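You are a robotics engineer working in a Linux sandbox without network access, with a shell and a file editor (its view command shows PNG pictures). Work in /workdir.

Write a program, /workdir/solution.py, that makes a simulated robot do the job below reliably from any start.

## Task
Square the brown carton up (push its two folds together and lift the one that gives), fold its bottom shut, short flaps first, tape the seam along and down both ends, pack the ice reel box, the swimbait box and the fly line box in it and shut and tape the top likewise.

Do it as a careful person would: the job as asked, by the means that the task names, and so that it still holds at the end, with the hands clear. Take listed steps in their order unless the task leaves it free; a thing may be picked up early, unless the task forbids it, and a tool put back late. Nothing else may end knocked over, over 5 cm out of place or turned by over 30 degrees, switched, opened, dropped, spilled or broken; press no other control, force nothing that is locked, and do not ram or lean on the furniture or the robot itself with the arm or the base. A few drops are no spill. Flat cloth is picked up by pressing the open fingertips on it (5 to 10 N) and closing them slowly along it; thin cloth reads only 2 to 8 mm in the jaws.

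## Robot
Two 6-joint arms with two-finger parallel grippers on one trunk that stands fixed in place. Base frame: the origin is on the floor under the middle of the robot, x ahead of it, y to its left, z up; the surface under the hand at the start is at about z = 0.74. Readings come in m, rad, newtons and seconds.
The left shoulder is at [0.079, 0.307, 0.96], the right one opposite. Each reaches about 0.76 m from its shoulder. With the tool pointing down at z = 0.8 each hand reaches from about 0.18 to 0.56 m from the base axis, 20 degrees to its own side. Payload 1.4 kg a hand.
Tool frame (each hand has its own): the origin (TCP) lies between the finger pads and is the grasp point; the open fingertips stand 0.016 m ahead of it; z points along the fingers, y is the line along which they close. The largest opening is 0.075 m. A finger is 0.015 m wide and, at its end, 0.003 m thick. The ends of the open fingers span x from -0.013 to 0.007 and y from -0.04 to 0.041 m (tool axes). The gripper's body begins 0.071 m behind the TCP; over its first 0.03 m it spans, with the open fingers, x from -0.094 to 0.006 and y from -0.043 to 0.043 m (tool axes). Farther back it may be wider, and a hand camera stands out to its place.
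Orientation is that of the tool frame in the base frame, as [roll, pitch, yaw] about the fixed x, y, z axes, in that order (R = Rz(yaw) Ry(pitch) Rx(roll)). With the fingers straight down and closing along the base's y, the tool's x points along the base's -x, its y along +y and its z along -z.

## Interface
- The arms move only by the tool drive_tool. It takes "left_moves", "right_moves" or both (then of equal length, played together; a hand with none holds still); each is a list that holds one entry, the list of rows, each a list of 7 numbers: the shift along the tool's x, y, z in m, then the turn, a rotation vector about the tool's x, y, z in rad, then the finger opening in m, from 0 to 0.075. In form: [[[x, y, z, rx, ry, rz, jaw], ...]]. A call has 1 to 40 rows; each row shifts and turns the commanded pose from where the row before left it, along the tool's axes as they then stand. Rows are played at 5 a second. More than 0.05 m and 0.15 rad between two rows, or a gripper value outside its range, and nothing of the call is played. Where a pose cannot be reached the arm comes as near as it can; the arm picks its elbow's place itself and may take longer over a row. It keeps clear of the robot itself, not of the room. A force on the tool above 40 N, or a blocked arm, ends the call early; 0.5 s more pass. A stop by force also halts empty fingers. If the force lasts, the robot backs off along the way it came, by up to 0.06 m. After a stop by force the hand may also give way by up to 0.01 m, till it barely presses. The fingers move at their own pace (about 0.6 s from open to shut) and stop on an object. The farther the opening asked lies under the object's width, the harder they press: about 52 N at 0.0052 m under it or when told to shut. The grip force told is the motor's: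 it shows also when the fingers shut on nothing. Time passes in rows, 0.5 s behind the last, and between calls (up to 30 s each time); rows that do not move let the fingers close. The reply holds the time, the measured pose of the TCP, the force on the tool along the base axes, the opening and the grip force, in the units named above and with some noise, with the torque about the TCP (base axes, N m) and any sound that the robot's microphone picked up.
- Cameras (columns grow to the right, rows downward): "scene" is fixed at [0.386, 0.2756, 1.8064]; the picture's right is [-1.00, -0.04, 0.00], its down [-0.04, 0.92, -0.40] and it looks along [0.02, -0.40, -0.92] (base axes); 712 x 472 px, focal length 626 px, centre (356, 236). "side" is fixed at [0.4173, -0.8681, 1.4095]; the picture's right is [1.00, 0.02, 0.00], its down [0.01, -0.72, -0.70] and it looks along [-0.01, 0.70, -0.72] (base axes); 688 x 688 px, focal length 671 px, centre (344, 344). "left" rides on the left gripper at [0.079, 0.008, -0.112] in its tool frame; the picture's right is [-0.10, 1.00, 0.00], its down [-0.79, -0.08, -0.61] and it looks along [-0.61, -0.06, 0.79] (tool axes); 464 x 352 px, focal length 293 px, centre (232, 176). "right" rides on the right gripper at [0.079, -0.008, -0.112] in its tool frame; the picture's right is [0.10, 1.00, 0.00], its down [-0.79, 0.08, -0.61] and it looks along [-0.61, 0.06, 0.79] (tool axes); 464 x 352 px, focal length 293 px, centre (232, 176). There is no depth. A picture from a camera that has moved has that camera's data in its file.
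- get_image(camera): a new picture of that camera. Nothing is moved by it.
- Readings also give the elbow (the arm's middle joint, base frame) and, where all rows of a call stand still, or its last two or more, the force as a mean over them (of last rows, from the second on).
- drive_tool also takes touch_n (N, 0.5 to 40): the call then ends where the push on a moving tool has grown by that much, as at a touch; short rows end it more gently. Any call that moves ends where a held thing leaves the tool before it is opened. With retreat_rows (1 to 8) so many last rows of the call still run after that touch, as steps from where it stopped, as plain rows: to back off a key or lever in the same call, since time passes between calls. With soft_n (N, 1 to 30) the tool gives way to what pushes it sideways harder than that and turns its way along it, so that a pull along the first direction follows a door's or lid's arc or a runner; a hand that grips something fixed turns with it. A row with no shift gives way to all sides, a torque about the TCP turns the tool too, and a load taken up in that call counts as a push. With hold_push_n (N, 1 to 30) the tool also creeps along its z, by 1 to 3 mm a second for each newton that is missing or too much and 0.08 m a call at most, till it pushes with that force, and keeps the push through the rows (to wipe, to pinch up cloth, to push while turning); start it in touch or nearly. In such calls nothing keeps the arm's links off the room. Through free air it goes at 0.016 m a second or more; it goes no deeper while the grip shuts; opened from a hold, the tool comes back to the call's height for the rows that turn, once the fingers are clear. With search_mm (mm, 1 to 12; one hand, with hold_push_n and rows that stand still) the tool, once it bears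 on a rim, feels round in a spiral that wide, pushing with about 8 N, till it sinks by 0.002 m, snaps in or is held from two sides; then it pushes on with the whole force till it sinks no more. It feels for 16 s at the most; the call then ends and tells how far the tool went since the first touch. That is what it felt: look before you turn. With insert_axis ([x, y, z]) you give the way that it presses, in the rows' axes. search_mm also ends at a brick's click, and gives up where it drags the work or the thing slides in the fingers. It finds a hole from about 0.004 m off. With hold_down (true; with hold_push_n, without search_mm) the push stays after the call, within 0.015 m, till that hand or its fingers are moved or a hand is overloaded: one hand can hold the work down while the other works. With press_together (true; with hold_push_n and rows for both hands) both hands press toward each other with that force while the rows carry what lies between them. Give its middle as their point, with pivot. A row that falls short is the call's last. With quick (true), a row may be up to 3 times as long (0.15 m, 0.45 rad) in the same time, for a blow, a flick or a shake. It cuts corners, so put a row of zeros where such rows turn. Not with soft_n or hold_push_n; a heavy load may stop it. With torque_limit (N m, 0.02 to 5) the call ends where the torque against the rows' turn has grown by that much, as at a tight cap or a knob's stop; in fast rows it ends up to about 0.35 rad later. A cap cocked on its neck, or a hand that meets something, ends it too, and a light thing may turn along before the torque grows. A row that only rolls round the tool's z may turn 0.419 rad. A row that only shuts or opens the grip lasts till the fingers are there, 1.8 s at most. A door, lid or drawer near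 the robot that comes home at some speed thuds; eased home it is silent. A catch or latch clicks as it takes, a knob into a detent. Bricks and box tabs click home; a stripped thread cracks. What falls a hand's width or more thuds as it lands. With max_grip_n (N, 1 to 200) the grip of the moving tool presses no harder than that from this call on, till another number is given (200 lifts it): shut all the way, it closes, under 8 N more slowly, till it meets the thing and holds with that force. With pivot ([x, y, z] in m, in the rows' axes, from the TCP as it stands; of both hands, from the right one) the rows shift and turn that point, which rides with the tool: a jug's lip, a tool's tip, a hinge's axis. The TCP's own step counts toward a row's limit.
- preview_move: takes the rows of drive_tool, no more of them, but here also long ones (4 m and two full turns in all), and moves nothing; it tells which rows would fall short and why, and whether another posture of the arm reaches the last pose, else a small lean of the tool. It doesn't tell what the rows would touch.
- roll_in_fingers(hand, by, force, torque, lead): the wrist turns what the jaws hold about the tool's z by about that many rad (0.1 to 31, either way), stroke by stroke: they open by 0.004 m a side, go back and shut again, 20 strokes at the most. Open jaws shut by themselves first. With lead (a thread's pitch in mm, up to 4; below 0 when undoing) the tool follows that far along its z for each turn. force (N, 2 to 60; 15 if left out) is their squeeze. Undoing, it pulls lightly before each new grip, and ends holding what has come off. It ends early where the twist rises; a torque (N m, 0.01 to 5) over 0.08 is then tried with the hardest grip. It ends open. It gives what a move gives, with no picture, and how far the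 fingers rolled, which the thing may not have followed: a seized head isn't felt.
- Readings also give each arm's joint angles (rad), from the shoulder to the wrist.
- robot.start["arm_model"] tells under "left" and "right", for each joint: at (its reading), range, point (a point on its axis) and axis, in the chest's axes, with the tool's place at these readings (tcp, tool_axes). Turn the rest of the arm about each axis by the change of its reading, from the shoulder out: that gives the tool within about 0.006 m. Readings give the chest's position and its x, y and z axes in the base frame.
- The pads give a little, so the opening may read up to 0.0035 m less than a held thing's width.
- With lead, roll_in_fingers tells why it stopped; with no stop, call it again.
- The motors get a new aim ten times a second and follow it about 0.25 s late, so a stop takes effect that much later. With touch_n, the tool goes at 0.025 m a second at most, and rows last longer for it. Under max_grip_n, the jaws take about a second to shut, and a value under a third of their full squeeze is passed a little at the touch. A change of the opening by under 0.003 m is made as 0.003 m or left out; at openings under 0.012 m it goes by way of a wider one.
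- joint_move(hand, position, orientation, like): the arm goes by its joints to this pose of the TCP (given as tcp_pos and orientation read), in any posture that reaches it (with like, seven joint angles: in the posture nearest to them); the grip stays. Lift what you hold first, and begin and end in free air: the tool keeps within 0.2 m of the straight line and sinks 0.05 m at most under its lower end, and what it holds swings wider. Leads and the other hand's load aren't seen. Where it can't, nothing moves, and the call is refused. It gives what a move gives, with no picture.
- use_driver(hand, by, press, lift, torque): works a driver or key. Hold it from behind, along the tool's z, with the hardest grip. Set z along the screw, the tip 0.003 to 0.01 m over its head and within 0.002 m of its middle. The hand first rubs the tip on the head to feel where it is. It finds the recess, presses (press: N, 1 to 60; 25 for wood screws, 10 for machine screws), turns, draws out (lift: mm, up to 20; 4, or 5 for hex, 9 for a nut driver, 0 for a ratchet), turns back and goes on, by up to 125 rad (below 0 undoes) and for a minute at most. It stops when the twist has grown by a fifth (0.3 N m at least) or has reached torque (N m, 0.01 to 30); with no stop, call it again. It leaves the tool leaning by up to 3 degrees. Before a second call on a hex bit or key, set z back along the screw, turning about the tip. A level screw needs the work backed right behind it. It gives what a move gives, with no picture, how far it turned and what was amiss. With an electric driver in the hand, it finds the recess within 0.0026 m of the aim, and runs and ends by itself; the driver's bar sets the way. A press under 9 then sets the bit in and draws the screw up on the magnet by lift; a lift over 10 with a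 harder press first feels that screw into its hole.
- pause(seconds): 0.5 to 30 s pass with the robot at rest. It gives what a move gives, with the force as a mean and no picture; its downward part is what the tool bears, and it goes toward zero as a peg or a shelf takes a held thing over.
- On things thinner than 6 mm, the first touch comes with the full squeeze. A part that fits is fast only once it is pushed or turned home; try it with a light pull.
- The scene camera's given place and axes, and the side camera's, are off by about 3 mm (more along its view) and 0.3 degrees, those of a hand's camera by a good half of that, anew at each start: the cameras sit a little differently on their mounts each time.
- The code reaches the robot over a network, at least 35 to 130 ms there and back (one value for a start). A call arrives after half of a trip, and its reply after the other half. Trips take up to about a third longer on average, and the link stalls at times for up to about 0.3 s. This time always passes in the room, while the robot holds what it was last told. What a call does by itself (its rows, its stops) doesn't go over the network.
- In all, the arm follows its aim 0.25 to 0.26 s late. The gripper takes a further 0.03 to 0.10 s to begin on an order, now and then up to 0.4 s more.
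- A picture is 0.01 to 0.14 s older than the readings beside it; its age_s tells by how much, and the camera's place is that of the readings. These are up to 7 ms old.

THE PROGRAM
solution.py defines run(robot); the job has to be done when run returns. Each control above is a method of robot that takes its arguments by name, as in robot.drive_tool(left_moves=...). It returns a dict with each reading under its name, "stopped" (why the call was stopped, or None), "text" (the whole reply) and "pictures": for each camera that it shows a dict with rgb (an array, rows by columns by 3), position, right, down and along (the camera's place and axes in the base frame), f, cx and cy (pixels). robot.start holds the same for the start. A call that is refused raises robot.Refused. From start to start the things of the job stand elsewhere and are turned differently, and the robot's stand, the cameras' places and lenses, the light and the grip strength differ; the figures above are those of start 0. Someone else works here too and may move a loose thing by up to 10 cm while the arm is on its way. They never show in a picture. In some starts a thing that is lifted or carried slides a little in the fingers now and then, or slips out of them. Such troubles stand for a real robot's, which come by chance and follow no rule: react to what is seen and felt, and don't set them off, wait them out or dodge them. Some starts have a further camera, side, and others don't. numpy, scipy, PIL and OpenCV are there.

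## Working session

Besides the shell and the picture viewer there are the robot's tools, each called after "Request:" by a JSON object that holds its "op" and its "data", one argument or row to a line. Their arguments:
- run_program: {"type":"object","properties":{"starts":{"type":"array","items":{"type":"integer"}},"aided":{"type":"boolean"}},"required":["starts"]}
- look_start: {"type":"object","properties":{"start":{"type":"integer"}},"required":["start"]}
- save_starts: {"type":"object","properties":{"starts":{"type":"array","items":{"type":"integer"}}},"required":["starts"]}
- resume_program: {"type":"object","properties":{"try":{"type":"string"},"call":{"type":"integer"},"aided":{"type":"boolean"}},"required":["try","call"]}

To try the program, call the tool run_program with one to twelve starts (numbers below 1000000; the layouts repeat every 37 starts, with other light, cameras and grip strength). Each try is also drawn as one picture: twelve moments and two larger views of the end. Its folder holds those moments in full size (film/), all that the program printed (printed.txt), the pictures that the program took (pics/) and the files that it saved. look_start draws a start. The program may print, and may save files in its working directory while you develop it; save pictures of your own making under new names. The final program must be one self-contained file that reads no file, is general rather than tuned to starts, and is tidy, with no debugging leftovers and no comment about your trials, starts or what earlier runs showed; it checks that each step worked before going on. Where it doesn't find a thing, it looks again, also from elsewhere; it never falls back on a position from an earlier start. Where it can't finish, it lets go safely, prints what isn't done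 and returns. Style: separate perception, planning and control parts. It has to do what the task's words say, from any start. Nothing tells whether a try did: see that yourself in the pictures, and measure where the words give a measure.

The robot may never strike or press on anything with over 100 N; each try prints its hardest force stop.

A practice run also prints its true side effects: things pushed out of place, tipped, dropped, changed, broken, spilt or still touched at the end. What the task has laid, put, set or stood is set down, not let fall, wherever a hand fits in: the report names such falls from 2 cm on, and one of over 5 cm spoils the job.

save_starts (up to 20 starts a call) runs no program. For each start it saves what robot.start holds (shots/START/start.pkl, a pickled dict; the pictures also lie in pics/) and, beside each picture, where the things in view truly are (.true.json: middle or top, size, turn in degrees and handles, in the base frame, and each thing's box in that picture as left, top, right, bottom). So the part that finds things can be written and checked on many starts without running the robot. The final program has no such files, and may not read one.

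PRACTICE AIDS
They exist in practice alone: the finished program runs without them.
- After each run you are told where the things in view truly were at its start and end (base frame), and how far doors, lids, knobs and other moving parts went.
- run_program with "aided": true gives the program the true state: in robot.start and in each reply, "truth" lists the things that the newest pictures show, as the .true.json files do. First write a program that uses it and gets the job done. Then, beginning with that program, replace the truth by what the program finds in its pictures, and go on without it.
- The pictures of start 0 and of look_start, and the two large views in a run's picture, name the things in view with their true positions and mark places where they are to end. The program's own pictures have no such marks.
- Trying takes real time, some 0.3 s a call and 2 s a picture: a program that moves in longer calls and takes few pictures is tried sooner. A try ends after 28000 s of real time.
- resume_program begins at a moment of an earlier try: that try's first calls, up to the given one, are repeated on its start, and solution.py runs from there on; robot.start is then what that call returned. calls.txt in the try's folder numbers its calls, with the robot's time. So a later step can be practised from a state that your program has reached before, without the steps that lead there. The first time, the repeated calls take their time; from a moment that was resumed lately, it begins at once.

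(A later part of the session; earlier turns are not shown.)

```bash
cd /workdir; cat src/22_shapes.py src/32_finding.py
```

```text
# ----------------------------------------------------------------------------------------------
# Shapes of the things. A carton's frame lies amid its walls, x along the seam, z toward the end at work
# ----------------------------------------------------------------------------------------------

TABLE = 0.74
BOARD, FLAP = 0.0035, 0.0764
INSIDE, OUTSIDE = vec(0.22, 0.15), vec(0.227, 0.157, 0.101)
SIDES = (X, -X, Y, -Y)
SHORTS, LONGS = (0, 1), (2, 3)
SHUT = np.pi / 2
LID = 0.0524
FLAT = 2 * DEG
CARTON, GUN, LEAFLET = "brown carton", "tape gun", "leaflet"
ITEMS = {"ice reel box": ("blue", (0.085, 0.056, 0.04)),
         "fly line box": ("yellow", (0.09, 0.052, 0.035)),
         "swimbait box": ("green", (0.125, 0.045, 0.03))}
HANDLE, ROLL, ROLLER = vec(-0.091, -0.017, 0), vec(0.036, 0.0085, 0), vec(0.1415, -0.0505, 0)
ROLLER_RADIUS, GUN_WEIGHT, GUN_WEIGHT_POINT = 0.012, 4.0, vec(0.02, 0, 0)
GUN_ON_HUB = rot(-4 * DEG * Y) @ rot(np.pi * X)
GUN_ON_EDGE = [rot(-SHUT * X) @ rot(-21 * DEG * Z), rot(SHUT * X) @ rot(7 * DEG * Z)]
CORNERS = np.column_stack(grid(*[[-1, 1]] * 3))


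class Block:
    """A box."""

    def __init__(self, frame, size):
        self.frame, self.half = frame, np.asarray(size, float) / 2

    def corners(self):
        return apply(self.frame, CORNERS * self.half)

    def local(self, points):
        return (points - self.frame[:3, 3]) @ self.frame[:3, :3]

    def distance(self, points):
        beyond = np.abs(self.local(points)) - self.half
        outside = np.maximum(beyond, 0)
        return np.sqrt(dot(outside, outside)) + np.minimum(beyond.max(axis=-1), 0)

    def hides(self, eye, points):
        """Whether the box lies between the eye and each point."""
        start, way = self.local(eye), self.local(points) - self.local(eye) + 1e-12
        first, second = (-self.half - start) / way, (self.half - start) / way
        enters, leaves = np.minimum(first, second).max(axis=-1), np.maximum(first, second).min(axis=-1)
        return (enters < leaves) & (enters < 1) & (leaves > 0)

    def balls(self, pitch=0.04):
        """Balls that fill the box."""
        radius = min(self.half.min(), pitch / 2)
        ticks = [np.linspace(radius - h, h - radius, int(np.ceil(2 * (h - radius) / pitch)) + 1) for h in self.half]
        points = np.column_stack(grid(*ticks))
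        return np.column_stack([apply(self.frame, points), np.full(len(points), radius)])

    def rim(self, inset, pitch):
        """Points a little within the box's edges."""
        half = np.maximum(self.half - inset, 0)
        points = np.column_stack(grid(*[np.linspace(-h, h, int(np.ceil(2 * h / pitch)) + 1) for h in half]))
        return apply(self.frame, points[np.isclose(np.abs(points), half).sum(axis=1) >= 2])


def moved(frame, blocks, grown=0.0):
    return [Block(frame @ block.frame, 2 * (block.half + grown)) for block in blocks]


def disc(middle, radius, height, strips=6):
    size = 2 * radius * np.cos(np.pi / 2 / strips), 2 * radius * np.sin(np.pi / 2 / strips), height
    return [Block(upright(middle, np.pi * k / strips), size) for k in range(strips)]


def crease(side):
    """The middle of the upper crease of the wall that faces this way."""
    return side * (np.append(INSIDE, 0) + BOARD) / 2 + Z * (0.0467 if side[0] else 0.0506)


def span(side):
    return INSIDE[1] if side[0] else INSIDE[0]


def wall(side):
    return Block(pose(crease(side) * (1, 1, 0), np.column_stack([Z, cross(side, Z), side])),
                 (2 * crease(side)[2], span(side), BOARD))


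def flap(side, angle, end=1):
    """A flap of the upper (1) or lower (-1) end; its x runs out from the crease and its z faces outward."""
    out, face = swung(end * Z, -side, angle), swung(side, end * Z, angle)
    return Block(pose(crease(side) * (1, 1, end) + out * FLAP / 2, np.column_stack([out, cross(face, out), face])),
                 (FLAP, span(side) - 2 * BOARD, BOARD))


def lying(place, opened):
    """The frame of a carton that lies on a long wall at this place, whose x runs to the fold that lifts."""
    height = BOARD + INSIDE[1] / 2 * np.sin(opened)
    return place @ pose(height * Z + INSIDE[1] / 2 * np.cos(opened) * X, np.column_stack([X, Z, -Y]))


class Thing:
    """Something on the table: coloured parts to know it by, screens that may hide these, solid blocks, and a pose."""

    screens = ()

    def __init__(self, name, parts, solids, screens=()):
        self.name, self.parts, self.solids, self.screens = name, parts, solids, screens
        self.frame = None

    def blocks(self, grown=0.0):
        return [] if self.frame is None else moved(self.frame, self.solids, grown)

    def corners(self):
        return np.vstack([block.corners() for block in self.solids])

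    def hull(self):
        low, high = self.corners().min(axis=0), self.corners().max(axis=0)
        return Block(self.frame @ pose((low + high) / 2), high - low)

    def load(self, grip):
        """The thing as balls in the frame of the tool that holds it so."""
        return np.vstack([block.balls(0.03) for block in moved(inverse(grip), self.solids)])

    def resting(self, frames):
        """These poses, raised or lowered onto the table."""
        return shifted(frames, (TABLE - apply(frames, self.corners())[..., 2].min(axis=-1))[..., None] * Z)


class Carton(Thing):
    """Four walls that may lean, with flaps at both ends; their angles are in the order of SIDES."""

    def __init__(self, lean=FLAT - SHUT, upper=(0, 0, 0, 0), lower=(0, 0, 0, 0), frame=None):
        self.lean, self.upper, self.lower = lean, vec(*upper), vec(*lower)
        hinge = -INSIDE[1] / 2 * Y
        skew = INSIDE[1] * (swung(Y, -X, lean) - Y)
        self.seats = [shifted(turned(pose(), lean * Z, hinge + side * INSIDE[0] / 2), -skew / 2) if side[0]
                      else pose(skew * side[1] / 2) for side in SIDES]
        solids = [moved(seat, [wall(side), flap(side, high), flap(side, low, -1)])
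                  for seat, side, high, low in zip(self.seats, SIDES, upper, lower)]
        super().__init__(CARTON, {"card": sum(solids, [])}, sum(solids, []))
        self.frame = frame

    def changed(self, **changes):
        return Carton(**{"lean": self.lean, "upper": self.upper, "lower": self.lower, "frame": self.frame, **changes})

    def folded(self, flaps, angle):
        return self.changed(upper=np.where(np.isin(range(4), flaps), angle, self.upper))

    def seat(self, index):
        """The frame in which one wall and its flaps lie as they would in a square carton."""
        return self.frame @ self.seats[index]

    def without_flap(self, index):
        return [block for k, block in enumerate(self.blocks()) if k != 3 * index + 1]

    def squared(self, index):
        """The carton with its walls square, and one of them where it is."""
        return self.changed(lean=0, frame=self.seat(index))

    def place(self):
        """Where the lower wall of a lying carton is."""
        return self.frame @ inverse(lying(pose(), self.lean + SHUT))

    def is_flat(self):
        return self.lean < 2 * FLAT - SHUT

    def stands(self):
        return self.frame[2, 2] > 0.7

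    def half_turned(self):
        """The same carton, described with its x and y reversed."""
        order = [1, 0, 3, 2]
        return Carton(self.lean, self.upper[order], self.lower[order], self.frame @ pose(axes=rot(np.pi * Z)))

    def rightward(self):
        """The same carton, described with its x toward the robot's right."""
        return self.half_turned() if self.frame[1, 0] > 0 else self

    def like(self, frame):
        """The same carton, described so that it rests as at this pose and is turned least from it."""
        return min(self, self.half_turned(), key=lambda twin: gap(twin.frame, frame)[1] - 4 * twin.frame[2, :3] @ frame[2, :3])

    def other_end(self):
        """The same carton, described with the other end as the one at work."""
        order = [0, 1, 3, 2]
        return Carton(-self.lean, self.lower[order], self.upper[order], self.frame @ pose(axes=rot(np.pi * X)))


def opening_stages(place):
    """The carton lying at a place: squared up, half open and flat."""
    return [Carton(opened - SHUT, frame=lying(place, opened)) for opened in (85 * DEG, 45 * DEG, FLAT)]


def item(name):
    colour, size = ITEMS[name]
    return Thing(name, {colour: [Block(pose(), size)]}, [Block(pose(), size)])


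def tape_gun():
    """Its x runs from the handle to the nose; it lies on its steel plate, with z up."""
    handle = Block(pose(HANDLE), (0.125, 0.022, 0.032))
    nose = Block(pose((0.1215, -0.035, 0)), (0.064, 0.055, 0.058))
    plate = Block(pose((0.03, 0, -0.028)), (0.15, 0.058, 0.002))
    return Thing(GUN, {"red": [handle] + disc(ROLL + 0.0225 * Z, 0.0375, 0.003)},
                 [handle, nose] + disc(ROLL, 0.054, 0.058, strips=3), [plate] + disc(ROLL - 0.004 * Z, 0.052, 0.044, strips=3))


def leaflet():
    """A board that leans back from its lower edge, with a stand behind it."""
    up = swung(Z, X, 24 * DEG)
    board = Block(pose(0.1475 * up, np.column_stack([up, Y, cross(up, Y)])), (0.295, 0.42, 0.002))
    return Thing(LEAFLET, {"paper": [board]}, [board, Block(pose((0.145, 0, 0.1)), (0.11, 0.42, 0.2))])


# ----------------------------------------------------------------------------------------------
# Perception: calibration, and finding the things
# ----------------------------------------------------------------------------------------------

JOINT_DOUBT = vec(0.5, 1.0, 1.0, 2.0, 2.0, 3.0) * DEG
BASE_DOUBT, BASE_LEAN = vec(0.003, 0.003, 0.002, 0.3 * DEG, 0.45 * DEG, 0.1 * DEG), -0.7 * DEG * Y
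MOUNT_DOUBT = vec(*[0.0018] * 3, *[0.2 * DEG] * 3)
FIXED_DOUBT = vec(0.003, 0.003, 0.006, *[0.3 * DEG] * 3)
PLACE_DOUBT = vec(0.03, 0.03, 0.3)
GRIP_DOUBT = vec(0.008, 0.001, 0.008, 0.5 * DEG, 8 * DEG, 0.5 * DEG)
NARROWING = (0.024, 0.012, 0.006, 0.003, 0.003)


def read_pose(reading, hand):
    return pose(reading[hand + "_tcp_pos"], Rotation.from_euler("xyz", reading[hand + "_orientation"]).as_matrix())


def nudged(frame, values):
    """A pose slid along the table and turned about its own place."""
    return shifted(turned(frame, values[2] * Z, frame[:3, 3]), (values[0], values[1], 0))


class Calibration:
    """What lies between the told poses of hands and cameras and the true ones.

    Each joint reads a little off. The readings are made good for the fingertips in front of the shoulder,
    which acts as a shift of the arm's base.
    """

    def __init__(self, start):
        self.cameras = list(start["pictures"])
        self.mounts = {hand: inverse(read_pose(start, hand)) @ camera_frame(start["pictures"][hand]) for hand in HANDS}
        self.doubt = np.concatenate([JOINT_DOUBT, BASE_DOUBT] * 2
                                    + [MOUNT_DOUBT if camera in HANDS else FIXED_DOUBT for camera in self.cameras])
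        self.take(np.zeros(len(self.doubt)))

    def take(self, values):
        self.values, self.offsets, self.bases = values, {}, {}
        for hand, (offsets, base) in zip(HANDS, values[:24].reshape(2, 2, 6)):
            home = pose(ARM_BASE[hand] + (0.31, 0, -0.1), rot(np.pi * Y))
            shift = base[:3] + (bent(hand, home, 0) - bent(hand, home, offsets))[:3, 3]
            self.offsets[hand], self.bases[hand] = offsets, shifted(turned(pose(), BASE_LEAN + base[3:], home[:3, 3]), shift)
            ARM_ERRORS[hand] = self.bases[hand], offsets + sag(hand, home)

    def bent(self, hand, tool, sense):
        return bent(hand, tool, sense * (self.offsets[hand] + sag(hand, tool))) @ inverse(bent(hand, tool, 0)) @ tool

    def true(self, hand, read):
        return self.bases[hand] @ self.bent(hand, read, 1)

    def read(self, hand, true):
        return self.bent(hand, inverse(self.bases[hand]) @ true, -1)

    def camera(self, camera, given):
        if camera in HANDS:
            given = self.true(camera, given @ inverse(self.mounts[camera])) @ self.mounts[camera]
        error = self.values[24:].reshape(-1, 6)[self.cameras.index(camera)]
        return given @ pose(error[:3], rot(error[3:]))

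    def fit(self, views, carton, hiding):
        """Fit all errors, and the carton's place, to its outline in many views."""
        start, count = carton.frame, len(self.values)
        spread = np.concatenate([self.doubt, PLACE_DOUBT / 3, np.full(2 * len(views), 0.001)])
        values = np.zeros(len(spread))

        def misses(trial):
            self.take(trial[:count])
            carton.frame = nudged(start, trial[count:count + 3])
            for view in views:
                view.frame = self.camera(view.camera, view.given)
            blocks = carton.blocks()
            return np.concatenate([line.misses(blocks) for line in lines])

        for within in (0.036, 0.03) + NARROWING:
            lines = [Outline(view, carton.blocks(), hiding).search("card", within) for view in views]
            drifts = block_diag(*[line.normals for line in lines])
            values = adjust(misses, 0.15 * np.concatenate([line.weights for line in lines]), values, spread, within / 3, drifts)
            left_over = misses(values)
        return Fit(carton, *agreement(lines, left_over))


class Fit:
    """A thing as fitted to some views: how many points of its outline they show, and what share lie on edges."""

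    def __init__(self, thing, hits, shown):
        self.thing, self.hits, self.shown, self.share = thing, hits, shown, hits / max(shown, 1)
        self.merit = hits * self.share


def best_fit(fits):
    return max(fits, key=lambda fit: fit.merit)


def at(thing, frame):
    twin = copy.copy(thing)
    twin.frame = frame
    return twin


def variants(thing, holder=None):
    """The thing as a function of the values that pictures can correct, and how far each may be off."""
    if holder is not None:
        seat = inverse(holder) @ thing.frame
        return lambda values: at(thing, holder @ pose(values[:3], rot(values[3:6])) @ seat), GRIP_DOUBT
    if not isinstance(thing, Carton) or thing.is_flat():
        return lambda values: at(thing, nudged(thing.frame, values)), PLACE_DOUBT

    unbent, braced = np.abs(thing.upper) < 12 * DEG, max(*thing.upper[:2], *thing.lower[:2]) > 80 * DEG
    lean, upper = thing.lean * (not braced), thing.upper * ~unbent

    def shape(values):
        carton = thing.changed(lean=lean + values[3], upper=upper + values[4:])
        return at(carton, carton.resting(nudged(thing.frame, values)))

    loose = np.select([unbent, np.abs(upper - SHUT) < 12 * DEG], [2, 1], 8) if thing.stands() else np.ones(4)
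    return shape, np.concatenate([PLACE_DOUBT, np.append(2 if braced else 5 if thing.stands() else 20, loose) * DEG])


def refined(views, thing, hiding, narrowing=NARROWING, holder=None):
    """Fit a thing to the views from nearby: on the table, or in the fingers of a tool at the holder's pose.

    No camera is known exactly, so each view may drift a little across its line of sight.
    """
    shape, own_spread = variants(thing, holder)
    count, spread = len(own_spread), np.append(own_spread, np.repeat([view.doubt for view in views], 2))
    values = np.zeros(len(spread))
    (colour, _), = thing.parts.items()

    def seen(trial):
        variant = shape(trial[:count])
        return moved(variant.frame, variant.parts[colour])

    def misses(trial):
        blocks = seen(trial)
        return np.concatenate([line.misses(blocks) for line in lines])

    for within in narrowing:
        blocks, screens = seen(values), moved(shape(values[:count]).frame, thing.screens)
        lines = [Outline(view, blocks, hiding + screens).search(colour, within, drift)
                 for view, drift in zip(views, values[count:].reshape(-1, 2))]
        drifts = block_diag(*[line.normals for line in lines])
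        values = adjust(misses, 0.15 * np.concatenate([line.weights for line in lines]), values, spread, within / 3, drifts)
    return Fit(shape(values[:count]), *agreement(lines, misses(values) + drifts @ values[count:]))


def board_edges(boards, ends=(1,)):
    """Points along the sides and the far or near end of boards, the direction that leaves the board there, and its normal."""
    across, along = np.linspace(-0.92, 0.92, 12), np.linspace(-0.3, 0.9, 5)
    edges = [(end * X, across[:, None] * Y) for end in ends] + [(side * Y, along[:, None] * X) for side in (-1, 1)]
    points, outward = np.vstack([out + run for out, run in edges]), np.vstack([out + 0 * run for out, run in edges])
    return (np.array([apply(board.frame, points * board.half) for board in boards]),
            np.array([outward @ board.frame[:3, :3].T for board in boards]),
            np.array([[board.frame[:3, 2]] for board in boards]))


def edge_evidence(view, points, outward, normals, hiding):
    """How plainly card ends at each of these points: from a little below zero to one; zero out of sight or edge-on."""
    contrast = 0
    for offset in (0.003, 0.006):
        inside, outside = (view.project(points + sense * offset * outward) for sense in (-1, 1))
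        shade = np.log(sample(view.light, inside) / sample(view.light, outside))
        card = sample(view.like("card"), inside)
        contrast += card * np.minimum(2.5 * np.abs(shade) + 1 - sample(view.like("card"), outside), 1) - 0.3 * (1 - card)
    facing = dot(unit(view.frame[:3, 3] - points), normals)
    on_face = points - 0.004 * outward + 0.6 * BOARD * np.sign(facing)[..., None] * normals
    seen = view.clear_to(on_face, hiding) * view.clear_to(points + 0.006 * outward, ())
    return (contrast / 2 - 0.15) * seen * np.minimum(4 * np.abs(facing), 1)


def seen_through(view, boards, hiding):
    """For each board, at how many spots of its outer half the view plainly shows something else than card."""
    spots = np.column_stack(grid((0.1, 0.45, 0.8), np.linspace(-0.85, 0.85, 6), [0]))
    points = np.array([apply(board.frame, spots * board.half) for board in boards])
    other = (view.light > 0.3) * (1 - ndimage.maximum_filter(view.like("card"), 7))
    return np.sum(sample(other, view.project(points)) * view.clear_to(points, hiding), axis=1)


def with_flap_read(views, carton, index, hiding, trust=2.0):
    """The carton with an upper flap at the angle at which it explains most edges that nothing else explains.

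    Trust is the evidence that it takes to move the flap far from its supposed angle. A long flap that has been
    pressed shut springs only halfway back.
    """
    first, last = (-10, 120) if index in SHORTS else (40 if carton.upper[index] > 80 * DEG else -10, 90)
    angles = np.arange(first, last + 1, 2) * DEG
    flaps = moved(carton.seat(index), [flap(SIDES[index], angle) for angle in angles])
    others = carton.without_flap(index)
    own, opposite = board_edges(flaps), board_edges([carton.blocks()[3 * (index ^ 1) + 1]], (1, -1))
    score = -trust * np.minimum(np.abs(angles - carton.upper[index]), 1)
    for view in views:
        weight = 1 if view.camera in HANDS else 0.5
        score += weight * (edge_evidence(view, *own, hiding + others).sum(axis=1) - seen_through(view, flaps, hiding + others) / 2)
        taken, spots = np.maximum(edge_evidence(view, *opposite, hiding + others), 0), opposite[0] - 0.006 * opposite[1]
        score -= [weight * np.sum(taken * board.hides(view.frame[:3, 3], spots)) for board in flaps]
    return carton.folded([index], angles[np.argmax(ndimage.gaussian_filter1d(score, 1))])


def tape_contrasts(views, carton):
    """For spots along the seam and down both ends, how much the middle differs from the card on both sides of it."""
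    tracks = [(np.linspace(-0.09, 0.09, 10)[:, None] * X + LID * Z, Z)]
    tracks += [(end * OUTSIDE[0] / 2 + vec(0.04, 0.03, 0.02)[:, None] * Z, end) for end in (X, -X)]
    across, contrasts = vec(-0.05, -0.044, -0.009, -0.005, 0.005, 0.009, 0.044, 0.05)[:, None] * Y, []
    for spots, face in tracks:
        points, seen = apply(carton.frame, spots[:, None] + across), []
        for view in views:
            looks = np.dstack([sample(view.chroma, view.project(points)), 0.5 * np.log(sample(view.light, view.project(points)))])
            clear = view.clear_to(points, ()) & (unit(view.frame[:3, 3] - points) @ carton.frame[:3, :3] @ face > 0.25)
            sides = [np.where(clear[:, side].all(axis=1) & clear[:, 2:6].all(axis=1),
                              np.linalg.norm(np.median(looks[:, 2:6], axis=1) - looks[:, side].mean(axis=1), axis=1), np.nan)
                     for side in (slice(0, 2), slice(6, 8))]
            seen.append(np.fmin(*sides))
        contrasts.append(np.fmax.reduce(seen))
    return np.concatenate(contrasts)


def likeliest(views, thing, frames, inset, pitch, count=1):
    """Those of many poses at which the thing's edges lie best within its colour."""
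    (colour, blocks), = thing.parts.items()
    points = np.vstack([block.rim(inset, pitch) for block in blocks])
    points = points[np.unique(np.rint(points / (0.7 * pitch)), axis=0, return_index=True)[1]]
    for screen in thing.screens:
        points = points[~screen.hides(frames[0, 2, :3], points)]
    votes = [(view, view.free * np.minimum(2.5 * cv2.blur(view.like(colour), (3, 3)) - 1, 1)) for view in views]
    scores = np.concatenate([sum(view.lookup(vote, view.project(apply(part, points))).sum(axis=-1) for view, vote in votes)
                             for part in np.array_split(frames, len(frames) // 2000 + 1)])
    chosen = []
    for _ in range(count):
        chosen.append(frames[scores.argmax()])
        distance, angle = gap(frames, chosen[-1])
        scores[(distance < 0.04) & (angle < 25 * DEG)] = -np.inf
    return chosen


def scattered(frame, spots, turns):
    """A pose moved to each spot on the table and turned by each angle."""
    spot, turn = grid(np.arange(len(spots)), turns)
    return upright(np.column_stack([spots[spot], np.full(len(spot), frame[2, 3])]), turn) @ pose(axes=frame[:3, :3])


def spots_in(xs, ys, pitch):
    return np.column_stack(grid(np.arange(*xs, pitch), np.arange(*ys, pitch)))


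def spots_with(views, colour, height, count):
    """The spots above the table at which the views agree best on this colour."""
    spots = spots_in((0.1, 0.9), (-0.85, 0.6), 0.008)
    points = np.column_stack([spots, np.full(len(spots), height)])
    votes = sum(view.lookup(view.free * (cv2.blur(view.like(colour), (5, 5)) - 0.2), view.project(points))
                for view in views)
    best = np.argsort(-votes)[:count]
    return spots[best[votes[best] > 0.2]]


def guesses(views, thing, attitudes):
    """A few likely poses of a thing anywhere on the table, resting in one of these attitudes."""
    (colour, blocks), = thing.parts.items()
    found = []
    for axes in attitudes:
        frame = thing.resting(pose(axes=axes))
        if colour == "card":
            frames = scattered(frame, spots_in((0.2, 0.66), (-0.5, 0.3), 0.015), np.arange(-90, 90, 6) * DEG)
            found += likeliest(views, thing, frames, 0.008, 0.06, count=3)
        elif colour == "paper":
            frames = scattered(frame, spots_in((0.45, 0.9), (-0.45, 0.2), 0.012), np.arange(-28, 29, 4) * DEG)
            found += likeliest(views, thing, frames, 0.007, 0.03, count=3)
        elif len(spots := spots_with(views, colour, TABLE + 0.03, 150)):
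            frames = scattered(frame, spots, np.arange(0, 360, 10) * DEG)
            frames = shifted(frames, (frames[:, :3, 3] - apply(frames, blocks[0].frame[:3, 3])) * (1, 1, 0))
            found += likeliest(views, thing, frames, 0.004, 0.012, count=3)
    return [at(thing, frame) for frame in found]


def roll_evidence(views, gun):
    """How much of the place of the gun's roll, as far as its plate leaves that in sight, has the colours of tape and hub."""
    ring = ROLL + 0.045 * swung(X, Y, np.arange(12) * np.pi / 6)
    points, plate = apply(gun.frame, np.vstack([ring - 0.018 * Z, ring + 0.018 * Z])), moved(gun.frame, gun.screens[:1], 0.004)
    seen = np.array([view.clear_to(points, plate) for view in views])
    matches = [sample(np.maximum(view.like("tape"), view.like("red")), view.project(points)) for view in views]
    return np.sum(seen * matches) / (seen.sum() + 6)


def find(views, thing, attitudes, hiding):
    """The best fit of a thing anywhere on the table."""
    fits = [refined(views, guess, hiding, NARROWING[thing.name in ITEMS:]) for guess in guesses(views, thing, attitudes)]
    for fit in fits if thing.name == GUN else ():
        fit.merit *= roll_evidence(views, fit.thing) ** 2
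    return best_fit(fits or [Fit(thing, 0, 0)])


def resting_attitudes(thing):
    """The ways in which a thing may lie on the table."""
    if thing.name in ITEMS:
        return [np.eye(3), rot(SHUT * X), rot(SHUT * Y)]
    if thing.name == GUN:
        return [np.eye(3), GUN_ON_HUB, *GUN_ON_EDGE]
    if thing.is_flat():
        return [thing.frame[:3, :3]]
    return [np.eye(3), rot(SHUT * X), rot(np.pi * X)]


def nearest_twin(thing, frame):
    """Of a thing's poses that look alike, the one that is turned least from this frame."""
    if thing.name == GUN or gap(thing.frame, frame)[1] < SHUT:
        return thing
    twin = at(thing, nudged(thing.frame, (0, 0, np.pi)))
    if thing.name == CARTON and not thing.is_flat():
        twin = thing.half_turned()
    return min(thing, twin, key=lambda other: gap(other.frame, frame)[1])


def right_way_round(views, carton):
    """The flat carton or its half turn, whichever has the slots of its upper layer on dark lines."""
    def darkness(twin):
        along, end, across = grid(np.linspace(0.065, 0.115, 8), [-1, 1], np.linspace(-0.012, 0.012, 17))
        points = apply(twin.place(), np.column_stack([0.04 + across, end * along, np.full(len(end), 0.01)]))
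        total = 0
        for view in views:
            light = sample(view.light, view.project(points)).reshape(-1, 17)
            seen = view.clear_to(points, ()).reshape(-1, 17).all(axis=1)
            total += np.sum(seen * (np.median(light, axis=1) - light.min(axis=1) - 0.2))
        return total

    return max(carton, at(carton, nudged(carton.frame, (0, 0, np.pi))), key=darkness)


def find_table(views):
    """The outline of the part of the table that the views show."""
    xs, ys = np.arange(0.0, 1.0, 0.01), np.arange(-1.0, 0.8, 0.01)
    points = np.column_stack(grid(xs, ys, [TABLE]))
    votes = sum(view.lookup(view.free * (view.like("table") - 0.3), view.project(points)) for view in views)
    patches, count = ndimage.label(ndimage.binary_opening(votes.reshape(len(xs), -1) > 0.2, iterations=2))
    sizes = np.bincount(patches.ravel(), minlength=2)[1:]
    table = np.isin(patches, 1 + np.flatnonzero(sizes > 0.15 * sizes.max())).ravel()
    return ConvexHull(points[table, :2]).equations if count else None
```

```bash
cd /workdir; cat src/60_rig.py src/62_lookout.py
```

```text
# ----------------------------------------------------------------------------------------------
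# Control: the arms
# ----------------------------------------------------------------------------------------------

ROW_TIME, MOST_ROWS = 0.2, 40


def thinned(start, path, shift, turn):
    """Few of a way's poses, with about this shift or turn between them."""
    poses = np.array([start, *path])
    distance, angle = gap(poses[:-1], poses[1:])
    cost = np.append(0, np.cumsum(np.maximum(np.maximum(distance / shift, angle / turn), 1e-6)))
    places = np.interp(np.linspace(0, cost[-1], int(np.ceil(1.05 * cost[-1])) + 1)[1:], cost, np.arange(len(poses)))
    return [between(poses[k], poses[k + 1], place - k)
            for place, k in zip(places, np.minimum(places.astype(int), len(poses) - 2))]


class Rig:
    """The robot, driven by the true poses of its hands."""

    def __init__(self, robot, scene):
        self.robot, self.scene, self.reading = robot, scene, robot.start
        self.calibration = Calibration(robot.start)
        self.sent = {hand: read_pose(robot.start, hand) for hand in HANDS}
        self.openings = dict.fromkeys(HANDS, OPEN)
        self.held, self.fallen, self.heard = {}, set(), []
        eyes = [picture["position"] for camera, picture in robot.start["pictures"].items() if camera not in HANDS]
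        self.rests = {hand: plan_rest(hand, eyes) for hand in HANDS}

    def at(self, hand):
        return self.calibration.true(hand, read_pose(self.reading, hand))

    def gap(self, hand):
        return self.reading[hand + "_finger_gap"]

    def force(self, hand):
        return np.array(self.reading[hand + "_contact_force"])

    def load(self, hand):
        if hand in self.held:
            name, grip = self.held[hand]
            return self.scene.things[name].load(grip)

    def balls(self, hand):
        return arm_balls(hand, self.at(hand), self.gap(hand), self.load(hand))

    def view(self, camera, picture=None):
        picture = picture or self.robot.get_image(camera=camera)["pictures"][camera]
        return View(camera, picture, self.calibration, [arm_balls(h, self.at(h), self.gap(h)) for h in HANDS])

    def bearing(self, hand, tools):
        """The poses to aim at, so that a heavy load does not pull the hand down from these."""
        name, grip = self.held.get(hand, (None, None))
        return pressing(hand, tools, GUN_WEIGHT * Z, apply(inverse(grip), GUN_WEIGHT_POINT)) if name == GUN else tools

    def follow(self, paths, speed=0.1, spin=0.6, still=0, **options):
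        """Move hands together through equally many poses each. Gives whether a wanted touch has ended the move."""
        aims = {hand: np.concatenate([[self.sent[hand]], self.calibration.read(hand, self.bearing(hand, np.array(path)))])
                for hand, path in paths.items()}
        distance, angle = np.max([gap(path[:-1], path[1:]) for path in aims.values()], axis=0)
        counts = np.ceil(np.maximum(distance / speed, angle / spin) / ROW_TIME - 0.02).astype(int)
        steps = [(k, (n + 1) / count) for k, count in enumerate(counts) for n in range(count)]
        steps += [(len(counts) - 1, 1)] * max(still, not steps)
        for first in range(0, len(steps), MOST_ROWS):
            moves = {}
            for hand, path in aims.items():
                rows = []
                for k, share in steps[first:first + MOST_ROWS]:
                    aim = between(path[k], path[k + 1], share)
                    step, self.sent[hand] = inverse(self.sent[hand]) @ aim, aim
                    rows.append([float(value) for value in (*step[:3, 3], *rotvec_of(step), self.openings[hand])])
                moves[hand + "_moves"] = [rows]
            trouble = self.call(self.robot.drive_tool, **moves, **options)
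            if trouble:
                self.sent.update({hand: read_pose(self.reading, hand) for hand in paths})
                if "touch_n" in options and "as was asked" in trouble:
                    return True
                raise Mishap(trouble)
        return False

    def call(self, control, **arguments):
        """Gives what has cut the call short, if anything."""
        try:
            self.reading = control(**arguments)
        except self.robot.Refused as refusal:
            return "refused: " + str(refusal)
        lines, trouble = self.reading["text"].split("\n"), self.reading["stopped"]
        self.heard += [sound for line in lines if line.startswith("heard") for sound in re.findall(r"\w+", line)]
        if trouble:
            self.sent = {hand: read_pose(self.reading, hand) for hand in HANDS}
        for hand, (name, grip) in list(self.held.items()):
            thing, frame = self.scene.things[name], self.at(hand) @ inverse(grip)
            if self.gap(hand) < 0.012 or f"({hand} hand): the held thing left" in str(trouble):
                self.fallen.add(self.release(hand))
                frame, trouble = thing.resting(frame), f"the {name} has slipped out of the fingers"
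            self.scene.put(at(thing, frame))
        return trouble or next((line for line in lines if "out of reach" in line), None)

    def hold(self, hand, name, grip, tool):
        """Note that a hand has taken a thing with its tool at a pose, and give the pose at which the thing lay."""
        self.held[hand] = name, grip
        self.fallen.discard(name)
        return tool @ inverse(grip)

    def release(self, hand):
        """Note that a hand carries its load no longer, and give the load's name."""
        return self.held.pop(hand)[0]

    def play(self, *strokes, **manner):
        return self.follow({stroke.hand: stroke.aims() for stroke in strokes}, **manner)

    def pause(self, seconds):
        if trouble := self.call(self.robot.pause, seconds=seconds):
            raise Mishap(trouble)

    def set_fingers(self, hand, opening, force=200, rows=4):
        self.openings[hand] = opening
        trouble = self.call(self.robot.drive_tool, max_grip_n=force,
                            **{hand + "_moves": [[[0.0] * 6 + [float(opening)]] * rows]})
        if trouble and "left the tool" not in trouble:
            raise Mishap(trouble)

    def rooms(self, hand, opening):
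        """The clearances of an arm from each thing, the table and the robot, as a function of its tool's poses."""
        load, other = self.load(hand), self.balls(OTHER[hand])
        scene = self.scene.without(*[name for name, _ in self.held.values()])
        groups = [scene.blocks(*set(scene.things) - {name}) for name in scene.things] + [[TABLE_BLOCK]]
        groups += [scene.carton.blocks()] if CARTON in scene.things else []

        def rooms(tools):
            balls = arm_balls(hand, tools, opening, load)
            return np.stack([*(clearance(balls, group) for group in groups), own_room(balls), spacing(balls, other) - 0.03], -1)

        return rooms

    def travel(self, hand, goal, opening=None):
        """Take a hand through free air to a pose; the other arm makes way if it has to."""
        opening = self.openings[hand] if opening is None else opening
        self.make_way(hand, [goal])
        rooms = self.rooms(hand, self.gap(hand) if hand in self.held else max(opening, self.gap(hand)))
        path = free_path(hand, self.at(hand), goal, rooms)
        if path is None:
            raise Mishap(f"the {hand} arm finds no free way")
        self.openings[hand] = opening
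        speed, spin = (0.16, 0.55) if hand in self.held else (0.24, 0.72)
        self.follow({hand: thinned(self.at(hand), path, speed * ROW_TIME, spin * ROW_TIME)}, speed, spin, still=1)
        distance, angle = gap(self.sent[hand], read_pose(self.reading, hand))
        if distance > 0.02 and hand not in self.held:
            raise Mishap(f"something holds the {hand} hand back")
        if (distance > 0.004 or angle > 2 * DEG) and hand not in self.held:
            self.sent[hand] = read_pose(self.reading, hand)
            self.follow({hand: [goal]}, still=1)

    def make_way(self, hand, tools):
        """Draw the other arm back if it is idle and near any of these poses."""
        other = OTHER[hand]
        near = spacing(arm_balls(hand, np.array(tools), OPEN, self.load(hand)), self.balls(other)).min() < 0.06
        if near and other not in self.held and not self.resting(other):
            self.rest(other)

    def resting(self, hand):
        return gap(self.at(hand), self.rests[hand])[0] < 0.03

    def rest(self, *hands):
        for hand in hands:
            if not self.resting(hand):
                self.travel(hand, self.rests[hand])

    def withdraw(self):
        """Stop pressing with both hands at once, and back each out of whatever it has stopped in."""
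        with contextlib.suppress(Mishap):
            self.follow({hand: [self.at(hand)] for hand in HANDS}, 0.06)
        scene = self.scene.without(*[name for name, _ in self.held.values()])
        for hand in HANDS:
            if hand not in self.held and self.reading[hand + "_gripper_force"] > 2 and self.gap(hand) > BOARD / 3:
                self.set_fingers(hand, min(self.gap(hand) + 0.025, OPEN))
        for hand in sorted(HANDS, key=lambda hand: hand not in self.held):
            if self.rooms(hand, self.gap(hand))(self.at(hand)).min() < 0.02:
                way = plan_withdrawal(scene, hand, self.at(hand), self.gap(hand), self.balls(OTHER[hand]), self.load(hand))
                with contextlib.suppress(Mishap):
                    self.follow({hand: [way]}, 0.06)


# ----------------------------------------------------------------------------------------------
# Control: taking pictures and keeping the scene up to date
# ----------------------------------------------------------------------------------------------

SEARCH_SPOTS = (("right", 0.43, -0.5), ("left", 0.45, 0.2), ("left", 0.62, 0.1), ("right", 0.45, -0.2),
                ("left", 0.3, 0.1), ("right", 0.3, -0.45), ("left", 0.45, 0.38), ("right", 0.55, -0.62),
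                ("right", 0.65, -0.2))
SURE, LIKELY, FAIR = 0.7, 0.45, 0.35
FEW_POINTS, BARE, STAYS_SHUT = 25, 0.05, 66 * DEG


class Lookout:
    def __init__(self, rig):
        self.rig, self.scene = rig, rig.scene
        self.fixed = [camera for camera in rig.calibration.cameras if camera not in HANDS]

    def views(self, *hands):
        """New pictures from the fixed cameras and from these hands where they are."""
        return [self.rig.view(camera) for camera in self.fixed + list(hands)]

    def look(self, hand, points, **wishes):
        """Take a hand's camera to where it sees the points."""
        rig = self.rig
        rig.travel(hand, plan_look(self.scene, hand, rig.calibration.mounts[hand], rig.at(hand), rig.balls(OTHER[hand]),
                                   points, **wishes))
        return rig.view(hand)

    def look_over(self, hand, x, y):
        return self.look(hand, np.column_stack(grid(x + vec(-0.12, 0, 0.12), y + vec(-0.13, 0, 0.13), [TABLE])),
                         distance=0.4)

    def survey(self):
        """Calibrate hands and cameras on the flat carton, and find everything."""
        rig, scene = self.rig, self.scene
        scene.put(at(Thing(LEAFLET, {}, [Block(pose((0.8, -0.1, 0.88)), (0.56, 1.0, 0.3))]), pose()))
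        views = [rig.view(camera, picture) for camera, picture in rig.reading["pictures"].items()]
        rig.rest(*HANDS)
        views += self.views()
        flat = Carton(frame=lying(upright(TABLE * Z, -SHUT), FLAT))
        for spots in np.array_split(np.arange(len(SEARCH_SPOTS)), 4):
            views += [self.look_over(*SEARCH_SPOTS[k]) for k in spots[:2]]
            rough = [view for view in views if view.camera not in HANDS]
            fits = [refined(rough, guess, TRUNK) for guess in guesses(views, flat, [flat.frame[:3, :3]])]
            scene.put(best_fit(fits).thing)
            for hand in HANDS:
                rig.rest(OTHER[hand])
                earlier = []
                for _ in range(5):
                    views.append(self.look(hand, scene.carton.hull().rim(0, 0.13), unlike=earlier, distance=0.36))
                    earlier.append(rig.at(hand))
            rig.rest(*HANDS)
            if rig.calibration.fit(views, scene.carton, TRUNK + PLINTHS).share > FAIR:
                break
        else:
            raise Stuck(f"the {CARTON} is nowhere to be seen")
        scene.put(right_way_round(views, scene.carton))
        scene.table = find_table(views)
        del scene.things[LEAFLET]
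        for thing in [leaflet(), tape_gun(), *map(item, ITEMS)]:
            scene.put(self.search([thing], [np.eye(3)], views))

    def search(self, shapes, attitudes, views):
        """Find a thing anywhere; where these views don't show it, look from elsewhere."""
        name = shapes[0].name
        for hand, x, y in [(None, 0, 0), ("neither", 0, 0), *SEARCH_SPOTS]:
            if hand == "neither":
                self.rig.rest(*HANDS)
                views = [view for view in views if view.camera in HANDS] + self.views()
            elif hand in self.rig.held:
                continue
            elif hand:
                views = views + [self.look_over(hand, x, y)]
            fit = best_fit(find(views, shape, attitudes, self.scene.hiding(name)) for shape in shapes)
            if fit.hits >= FEW_POINTS and fit.share >= FAIR * (0.6 if name == LEAFLET else 1):
                return fit.thing
        raise Stuck(f"the {name} is nowhere to be seen")

    def glance(self, name, views, *other_shapes):
        """Correct a thing's pose by these views. Gives False if they show that it is gone."""
        shapes, hiding = [self.scene.things[name], *other_shapes], self.scene.hiding(name)
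        fit = best_fit(refined(views, shape, hiding) for shape in shapes)
        if fit.shown < FEW_POINTS:
            return True
        if fit.share < SURE:
            fit = best_fit([fit] + [find(views, shape, [shape.frame[:3, :3]], hiding) for shape in shapes])
        if fit.share < SURE and name in ITEMS:
            tipped = find(views, fit.thing, resting_attitudes(fit.thing), hiding)
            fit = tipped if tipped.share > max(SURE, fit.share + 0.15) and tipped.hits > fit.hits else fit
        if fit.share >= FAIR:
            self.scene.put(nearest_twin(fit.thing, shapes[0].frame))
        return fit.share >= FAIR

    def locate(self, name, views, *other_shapes):
        """Correct a thing's pose by these views, or find it anew if it is not there."""
        if not self.glance(name, views, *other_shapes):
            self.find_anew(name, views, *other_shapes)
        return self.scene.things[name]

    def find_anew(self, name, views, *other_shapes):
        thing = self.scene.things[name]
        self.scene.put(nearest_twin(self.search([thing, *other_shapes], resting_attitudes(thing), views), thing.frame))

    def inspect(self, name, hands=None, *other_shapes):
        """Locate a thing with a hand's camera brought to look at it."""
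        expected = self.scene.things[name]
        self.glance(name, self.views(), *other_shapes)
        thing = self.scene.things[name]
        points = apply(thing.frame, thing.corners())
        hands = hands or [max(set(HANDS) - set(self.rig.held), key=lambda hand: SIDE[hand] * points[:, 1].mean())]
        with self.scene.wary_of(expected):
            views = [self.look(hand, points) for hand in hands]
        return self.locate(name, views + self.views(), expected, *other_shapes)

    def inspect_load(self, hand, from_aside=False):
        """Find out how a thing sits in a hand's fingers; from aside, the other hand's camera sees how it is tilted."""
        rig, (name, _), other = self.rig, self.rig.held[hand], OTHER[hand]
        thing, tool, aside = self.scene.things[name], rig.at(hand), []
        if from_aside:
            aside = [self.look(other, apply(thing.frame, thing.solids[0].corners()), distance=0.28,
                               facing=tool[:3, 1] * np.sign(tool[:3, 1] @ (ARM_BASE[other] - tool[:3, 3])))]
            aside[0].doubt = 0.02
        views, hiding = self.views(hand), self.scene.hiding(name)
        fit = refined(aside + views, thing, hiding, NARROWING, tool)
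        if max(fit.share, refined(views, fit.thing, hiding, NARROWING[-1:], tool).share) < LIKELY:
            raise Mishap(f"the {name} has shifted in the fingers")
        self.scene.put(fit.thing)
        rig.held[hand] = name, inverse(fit.thing.frame) @ tool
        return rig.held[hand][1]

    def look_on_flaps(self, first):
        """Views of the standing carton's upper end from both hands, one after the other, and from the fixed cameras."""
        frame = self.scene.carton.rightward().frame
        points = apply(frame, np.column_stack(grid((-0.11, 0, 0.11), (-0.07, 0.07), [LID])))
        return [self.look(hand, points, facing=unit(Z - 0.7 * SIDE[hand] * frame[:3, 0]), distance=0.27)
                for hand in (first, OTHER[first]) if hand not in self.rig.held] + self.views()

    def inspect_flaps(self, hand, flaps=(), angle=0):
        """Locate the standing carton and read its upper flaps, of which this hand may have folded some to an angle."""
        scene, before = self.scene, self.scene.carton.upper
        self.glance(CARTON, self.views(hand), scene.carton.folded(flaps, angle))
        scene.put(scene.carton.changed(upper=before))
        views = self.look_on_flaps(hand)
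        carton = self.locate(CARTON, views, scene.carton.folded(flaps, angle))
        open_to_view = SHORTS + LONGS if carton.upper[list(LONGS)].max() < 20 * DEG else LONGS
        self.read_flaps(views, flaps, [index for index in open_to_view if index not in flaps])

    def read_flaps(self, views, flaps, untouched=()):
        """Read the angles of some upper flaps, and check those of untouched ones."""
        carton, hiding = self.scene.carton, self.scene.hiding(CARTON)
        for index in (*flaps, *untouched):
            carton = with_flap_read(views, carton, index, hiding, 7.0 if index in untouched else 2.0)
        self.scene.put(refined(views, carton, hiding, NARROWING[2:]).thing)

    def sees_shut(self, views):
        """Whether both long flaps, which have been pressed shut, are so in these views."""
        self.scene.put(self.scene.carton.folded(range(4), SHUT))
        self.read_flaps(views, (), LONGS)
        return self.scene.carton.upper[list(LONGS)].min() > STAYS_SHUT

    def relocate_carton(self, views, closely):
        """Find the carton after a move that was cut short; one that lies may have opened or fallen flat."""
        carton = self.scene.carton
        unfolded = not carton.stands() and max(*carton.upper, *carton.lower) < 20 * DEG
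        carton = self.locate(CARTON, views, *(opening_stages(carton.place()) if unfolded else ()))
        if closely and carton.stands():
            self.inspect_flaps("right")
        elif closely:
            self.inspect(CARTON)

    def sees_inside(self, hand, name):
        """Whether a box shows within the open carton, from where the hand is or else from right above."""
        carton, (colour, _) = self.scene.carton, ITEMS[name]
        if not carton.stands() or carton.lower.min() < 80 * DEG:
            return False
        points = apply(carton.frame, np.column_stack(grid(np.arange(-9, 10) / 100, np.arange(-6, 7) / 100, [0])))

        def shows(view):
            view.chroma -= TINT_IN_CARTON
            return np.sum(view.clear_to(points, carton.blocks()) & (sample(view.like(colour), view.project(points)) > 0.5)) > 8

        return shows(self.rig.view(hand)) or any(
            shows(self.look(hand, points[::7], facing=unit(Z + 0.3 * carton.frame[:3, :3] @ side))) for side in SIDES)

    def inspect_tape(self):
        """Whether the long flaps stay shut, and tape lies along the seam and down both ends."""
        self.rig.rest(*HANDS)
        carton, views = self.scene.carton, self.views()
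        for hand, end in (("right", X), ("left", -X)):
            points = apply(carton.frame, [ON_END * end + LID * Z, ON_END * end - 0.01 * Z, LID * Z])
            views.append(self.look(hand, points, facing=carton.frame[:3, :3] @ unit(end + 0.2 * Z), distance=0.26))
        self.locate(CARTON, views)
        if not (self.sees_shut(views) or self.sees_shut(views + self.look_on_flaps("right"))):
            return False
        self.scene.put(self.scene.carton.folded(range(4), SHUT))
        return not np.any(tape_contrasts(views, self.scene.carton) < BARE)
```

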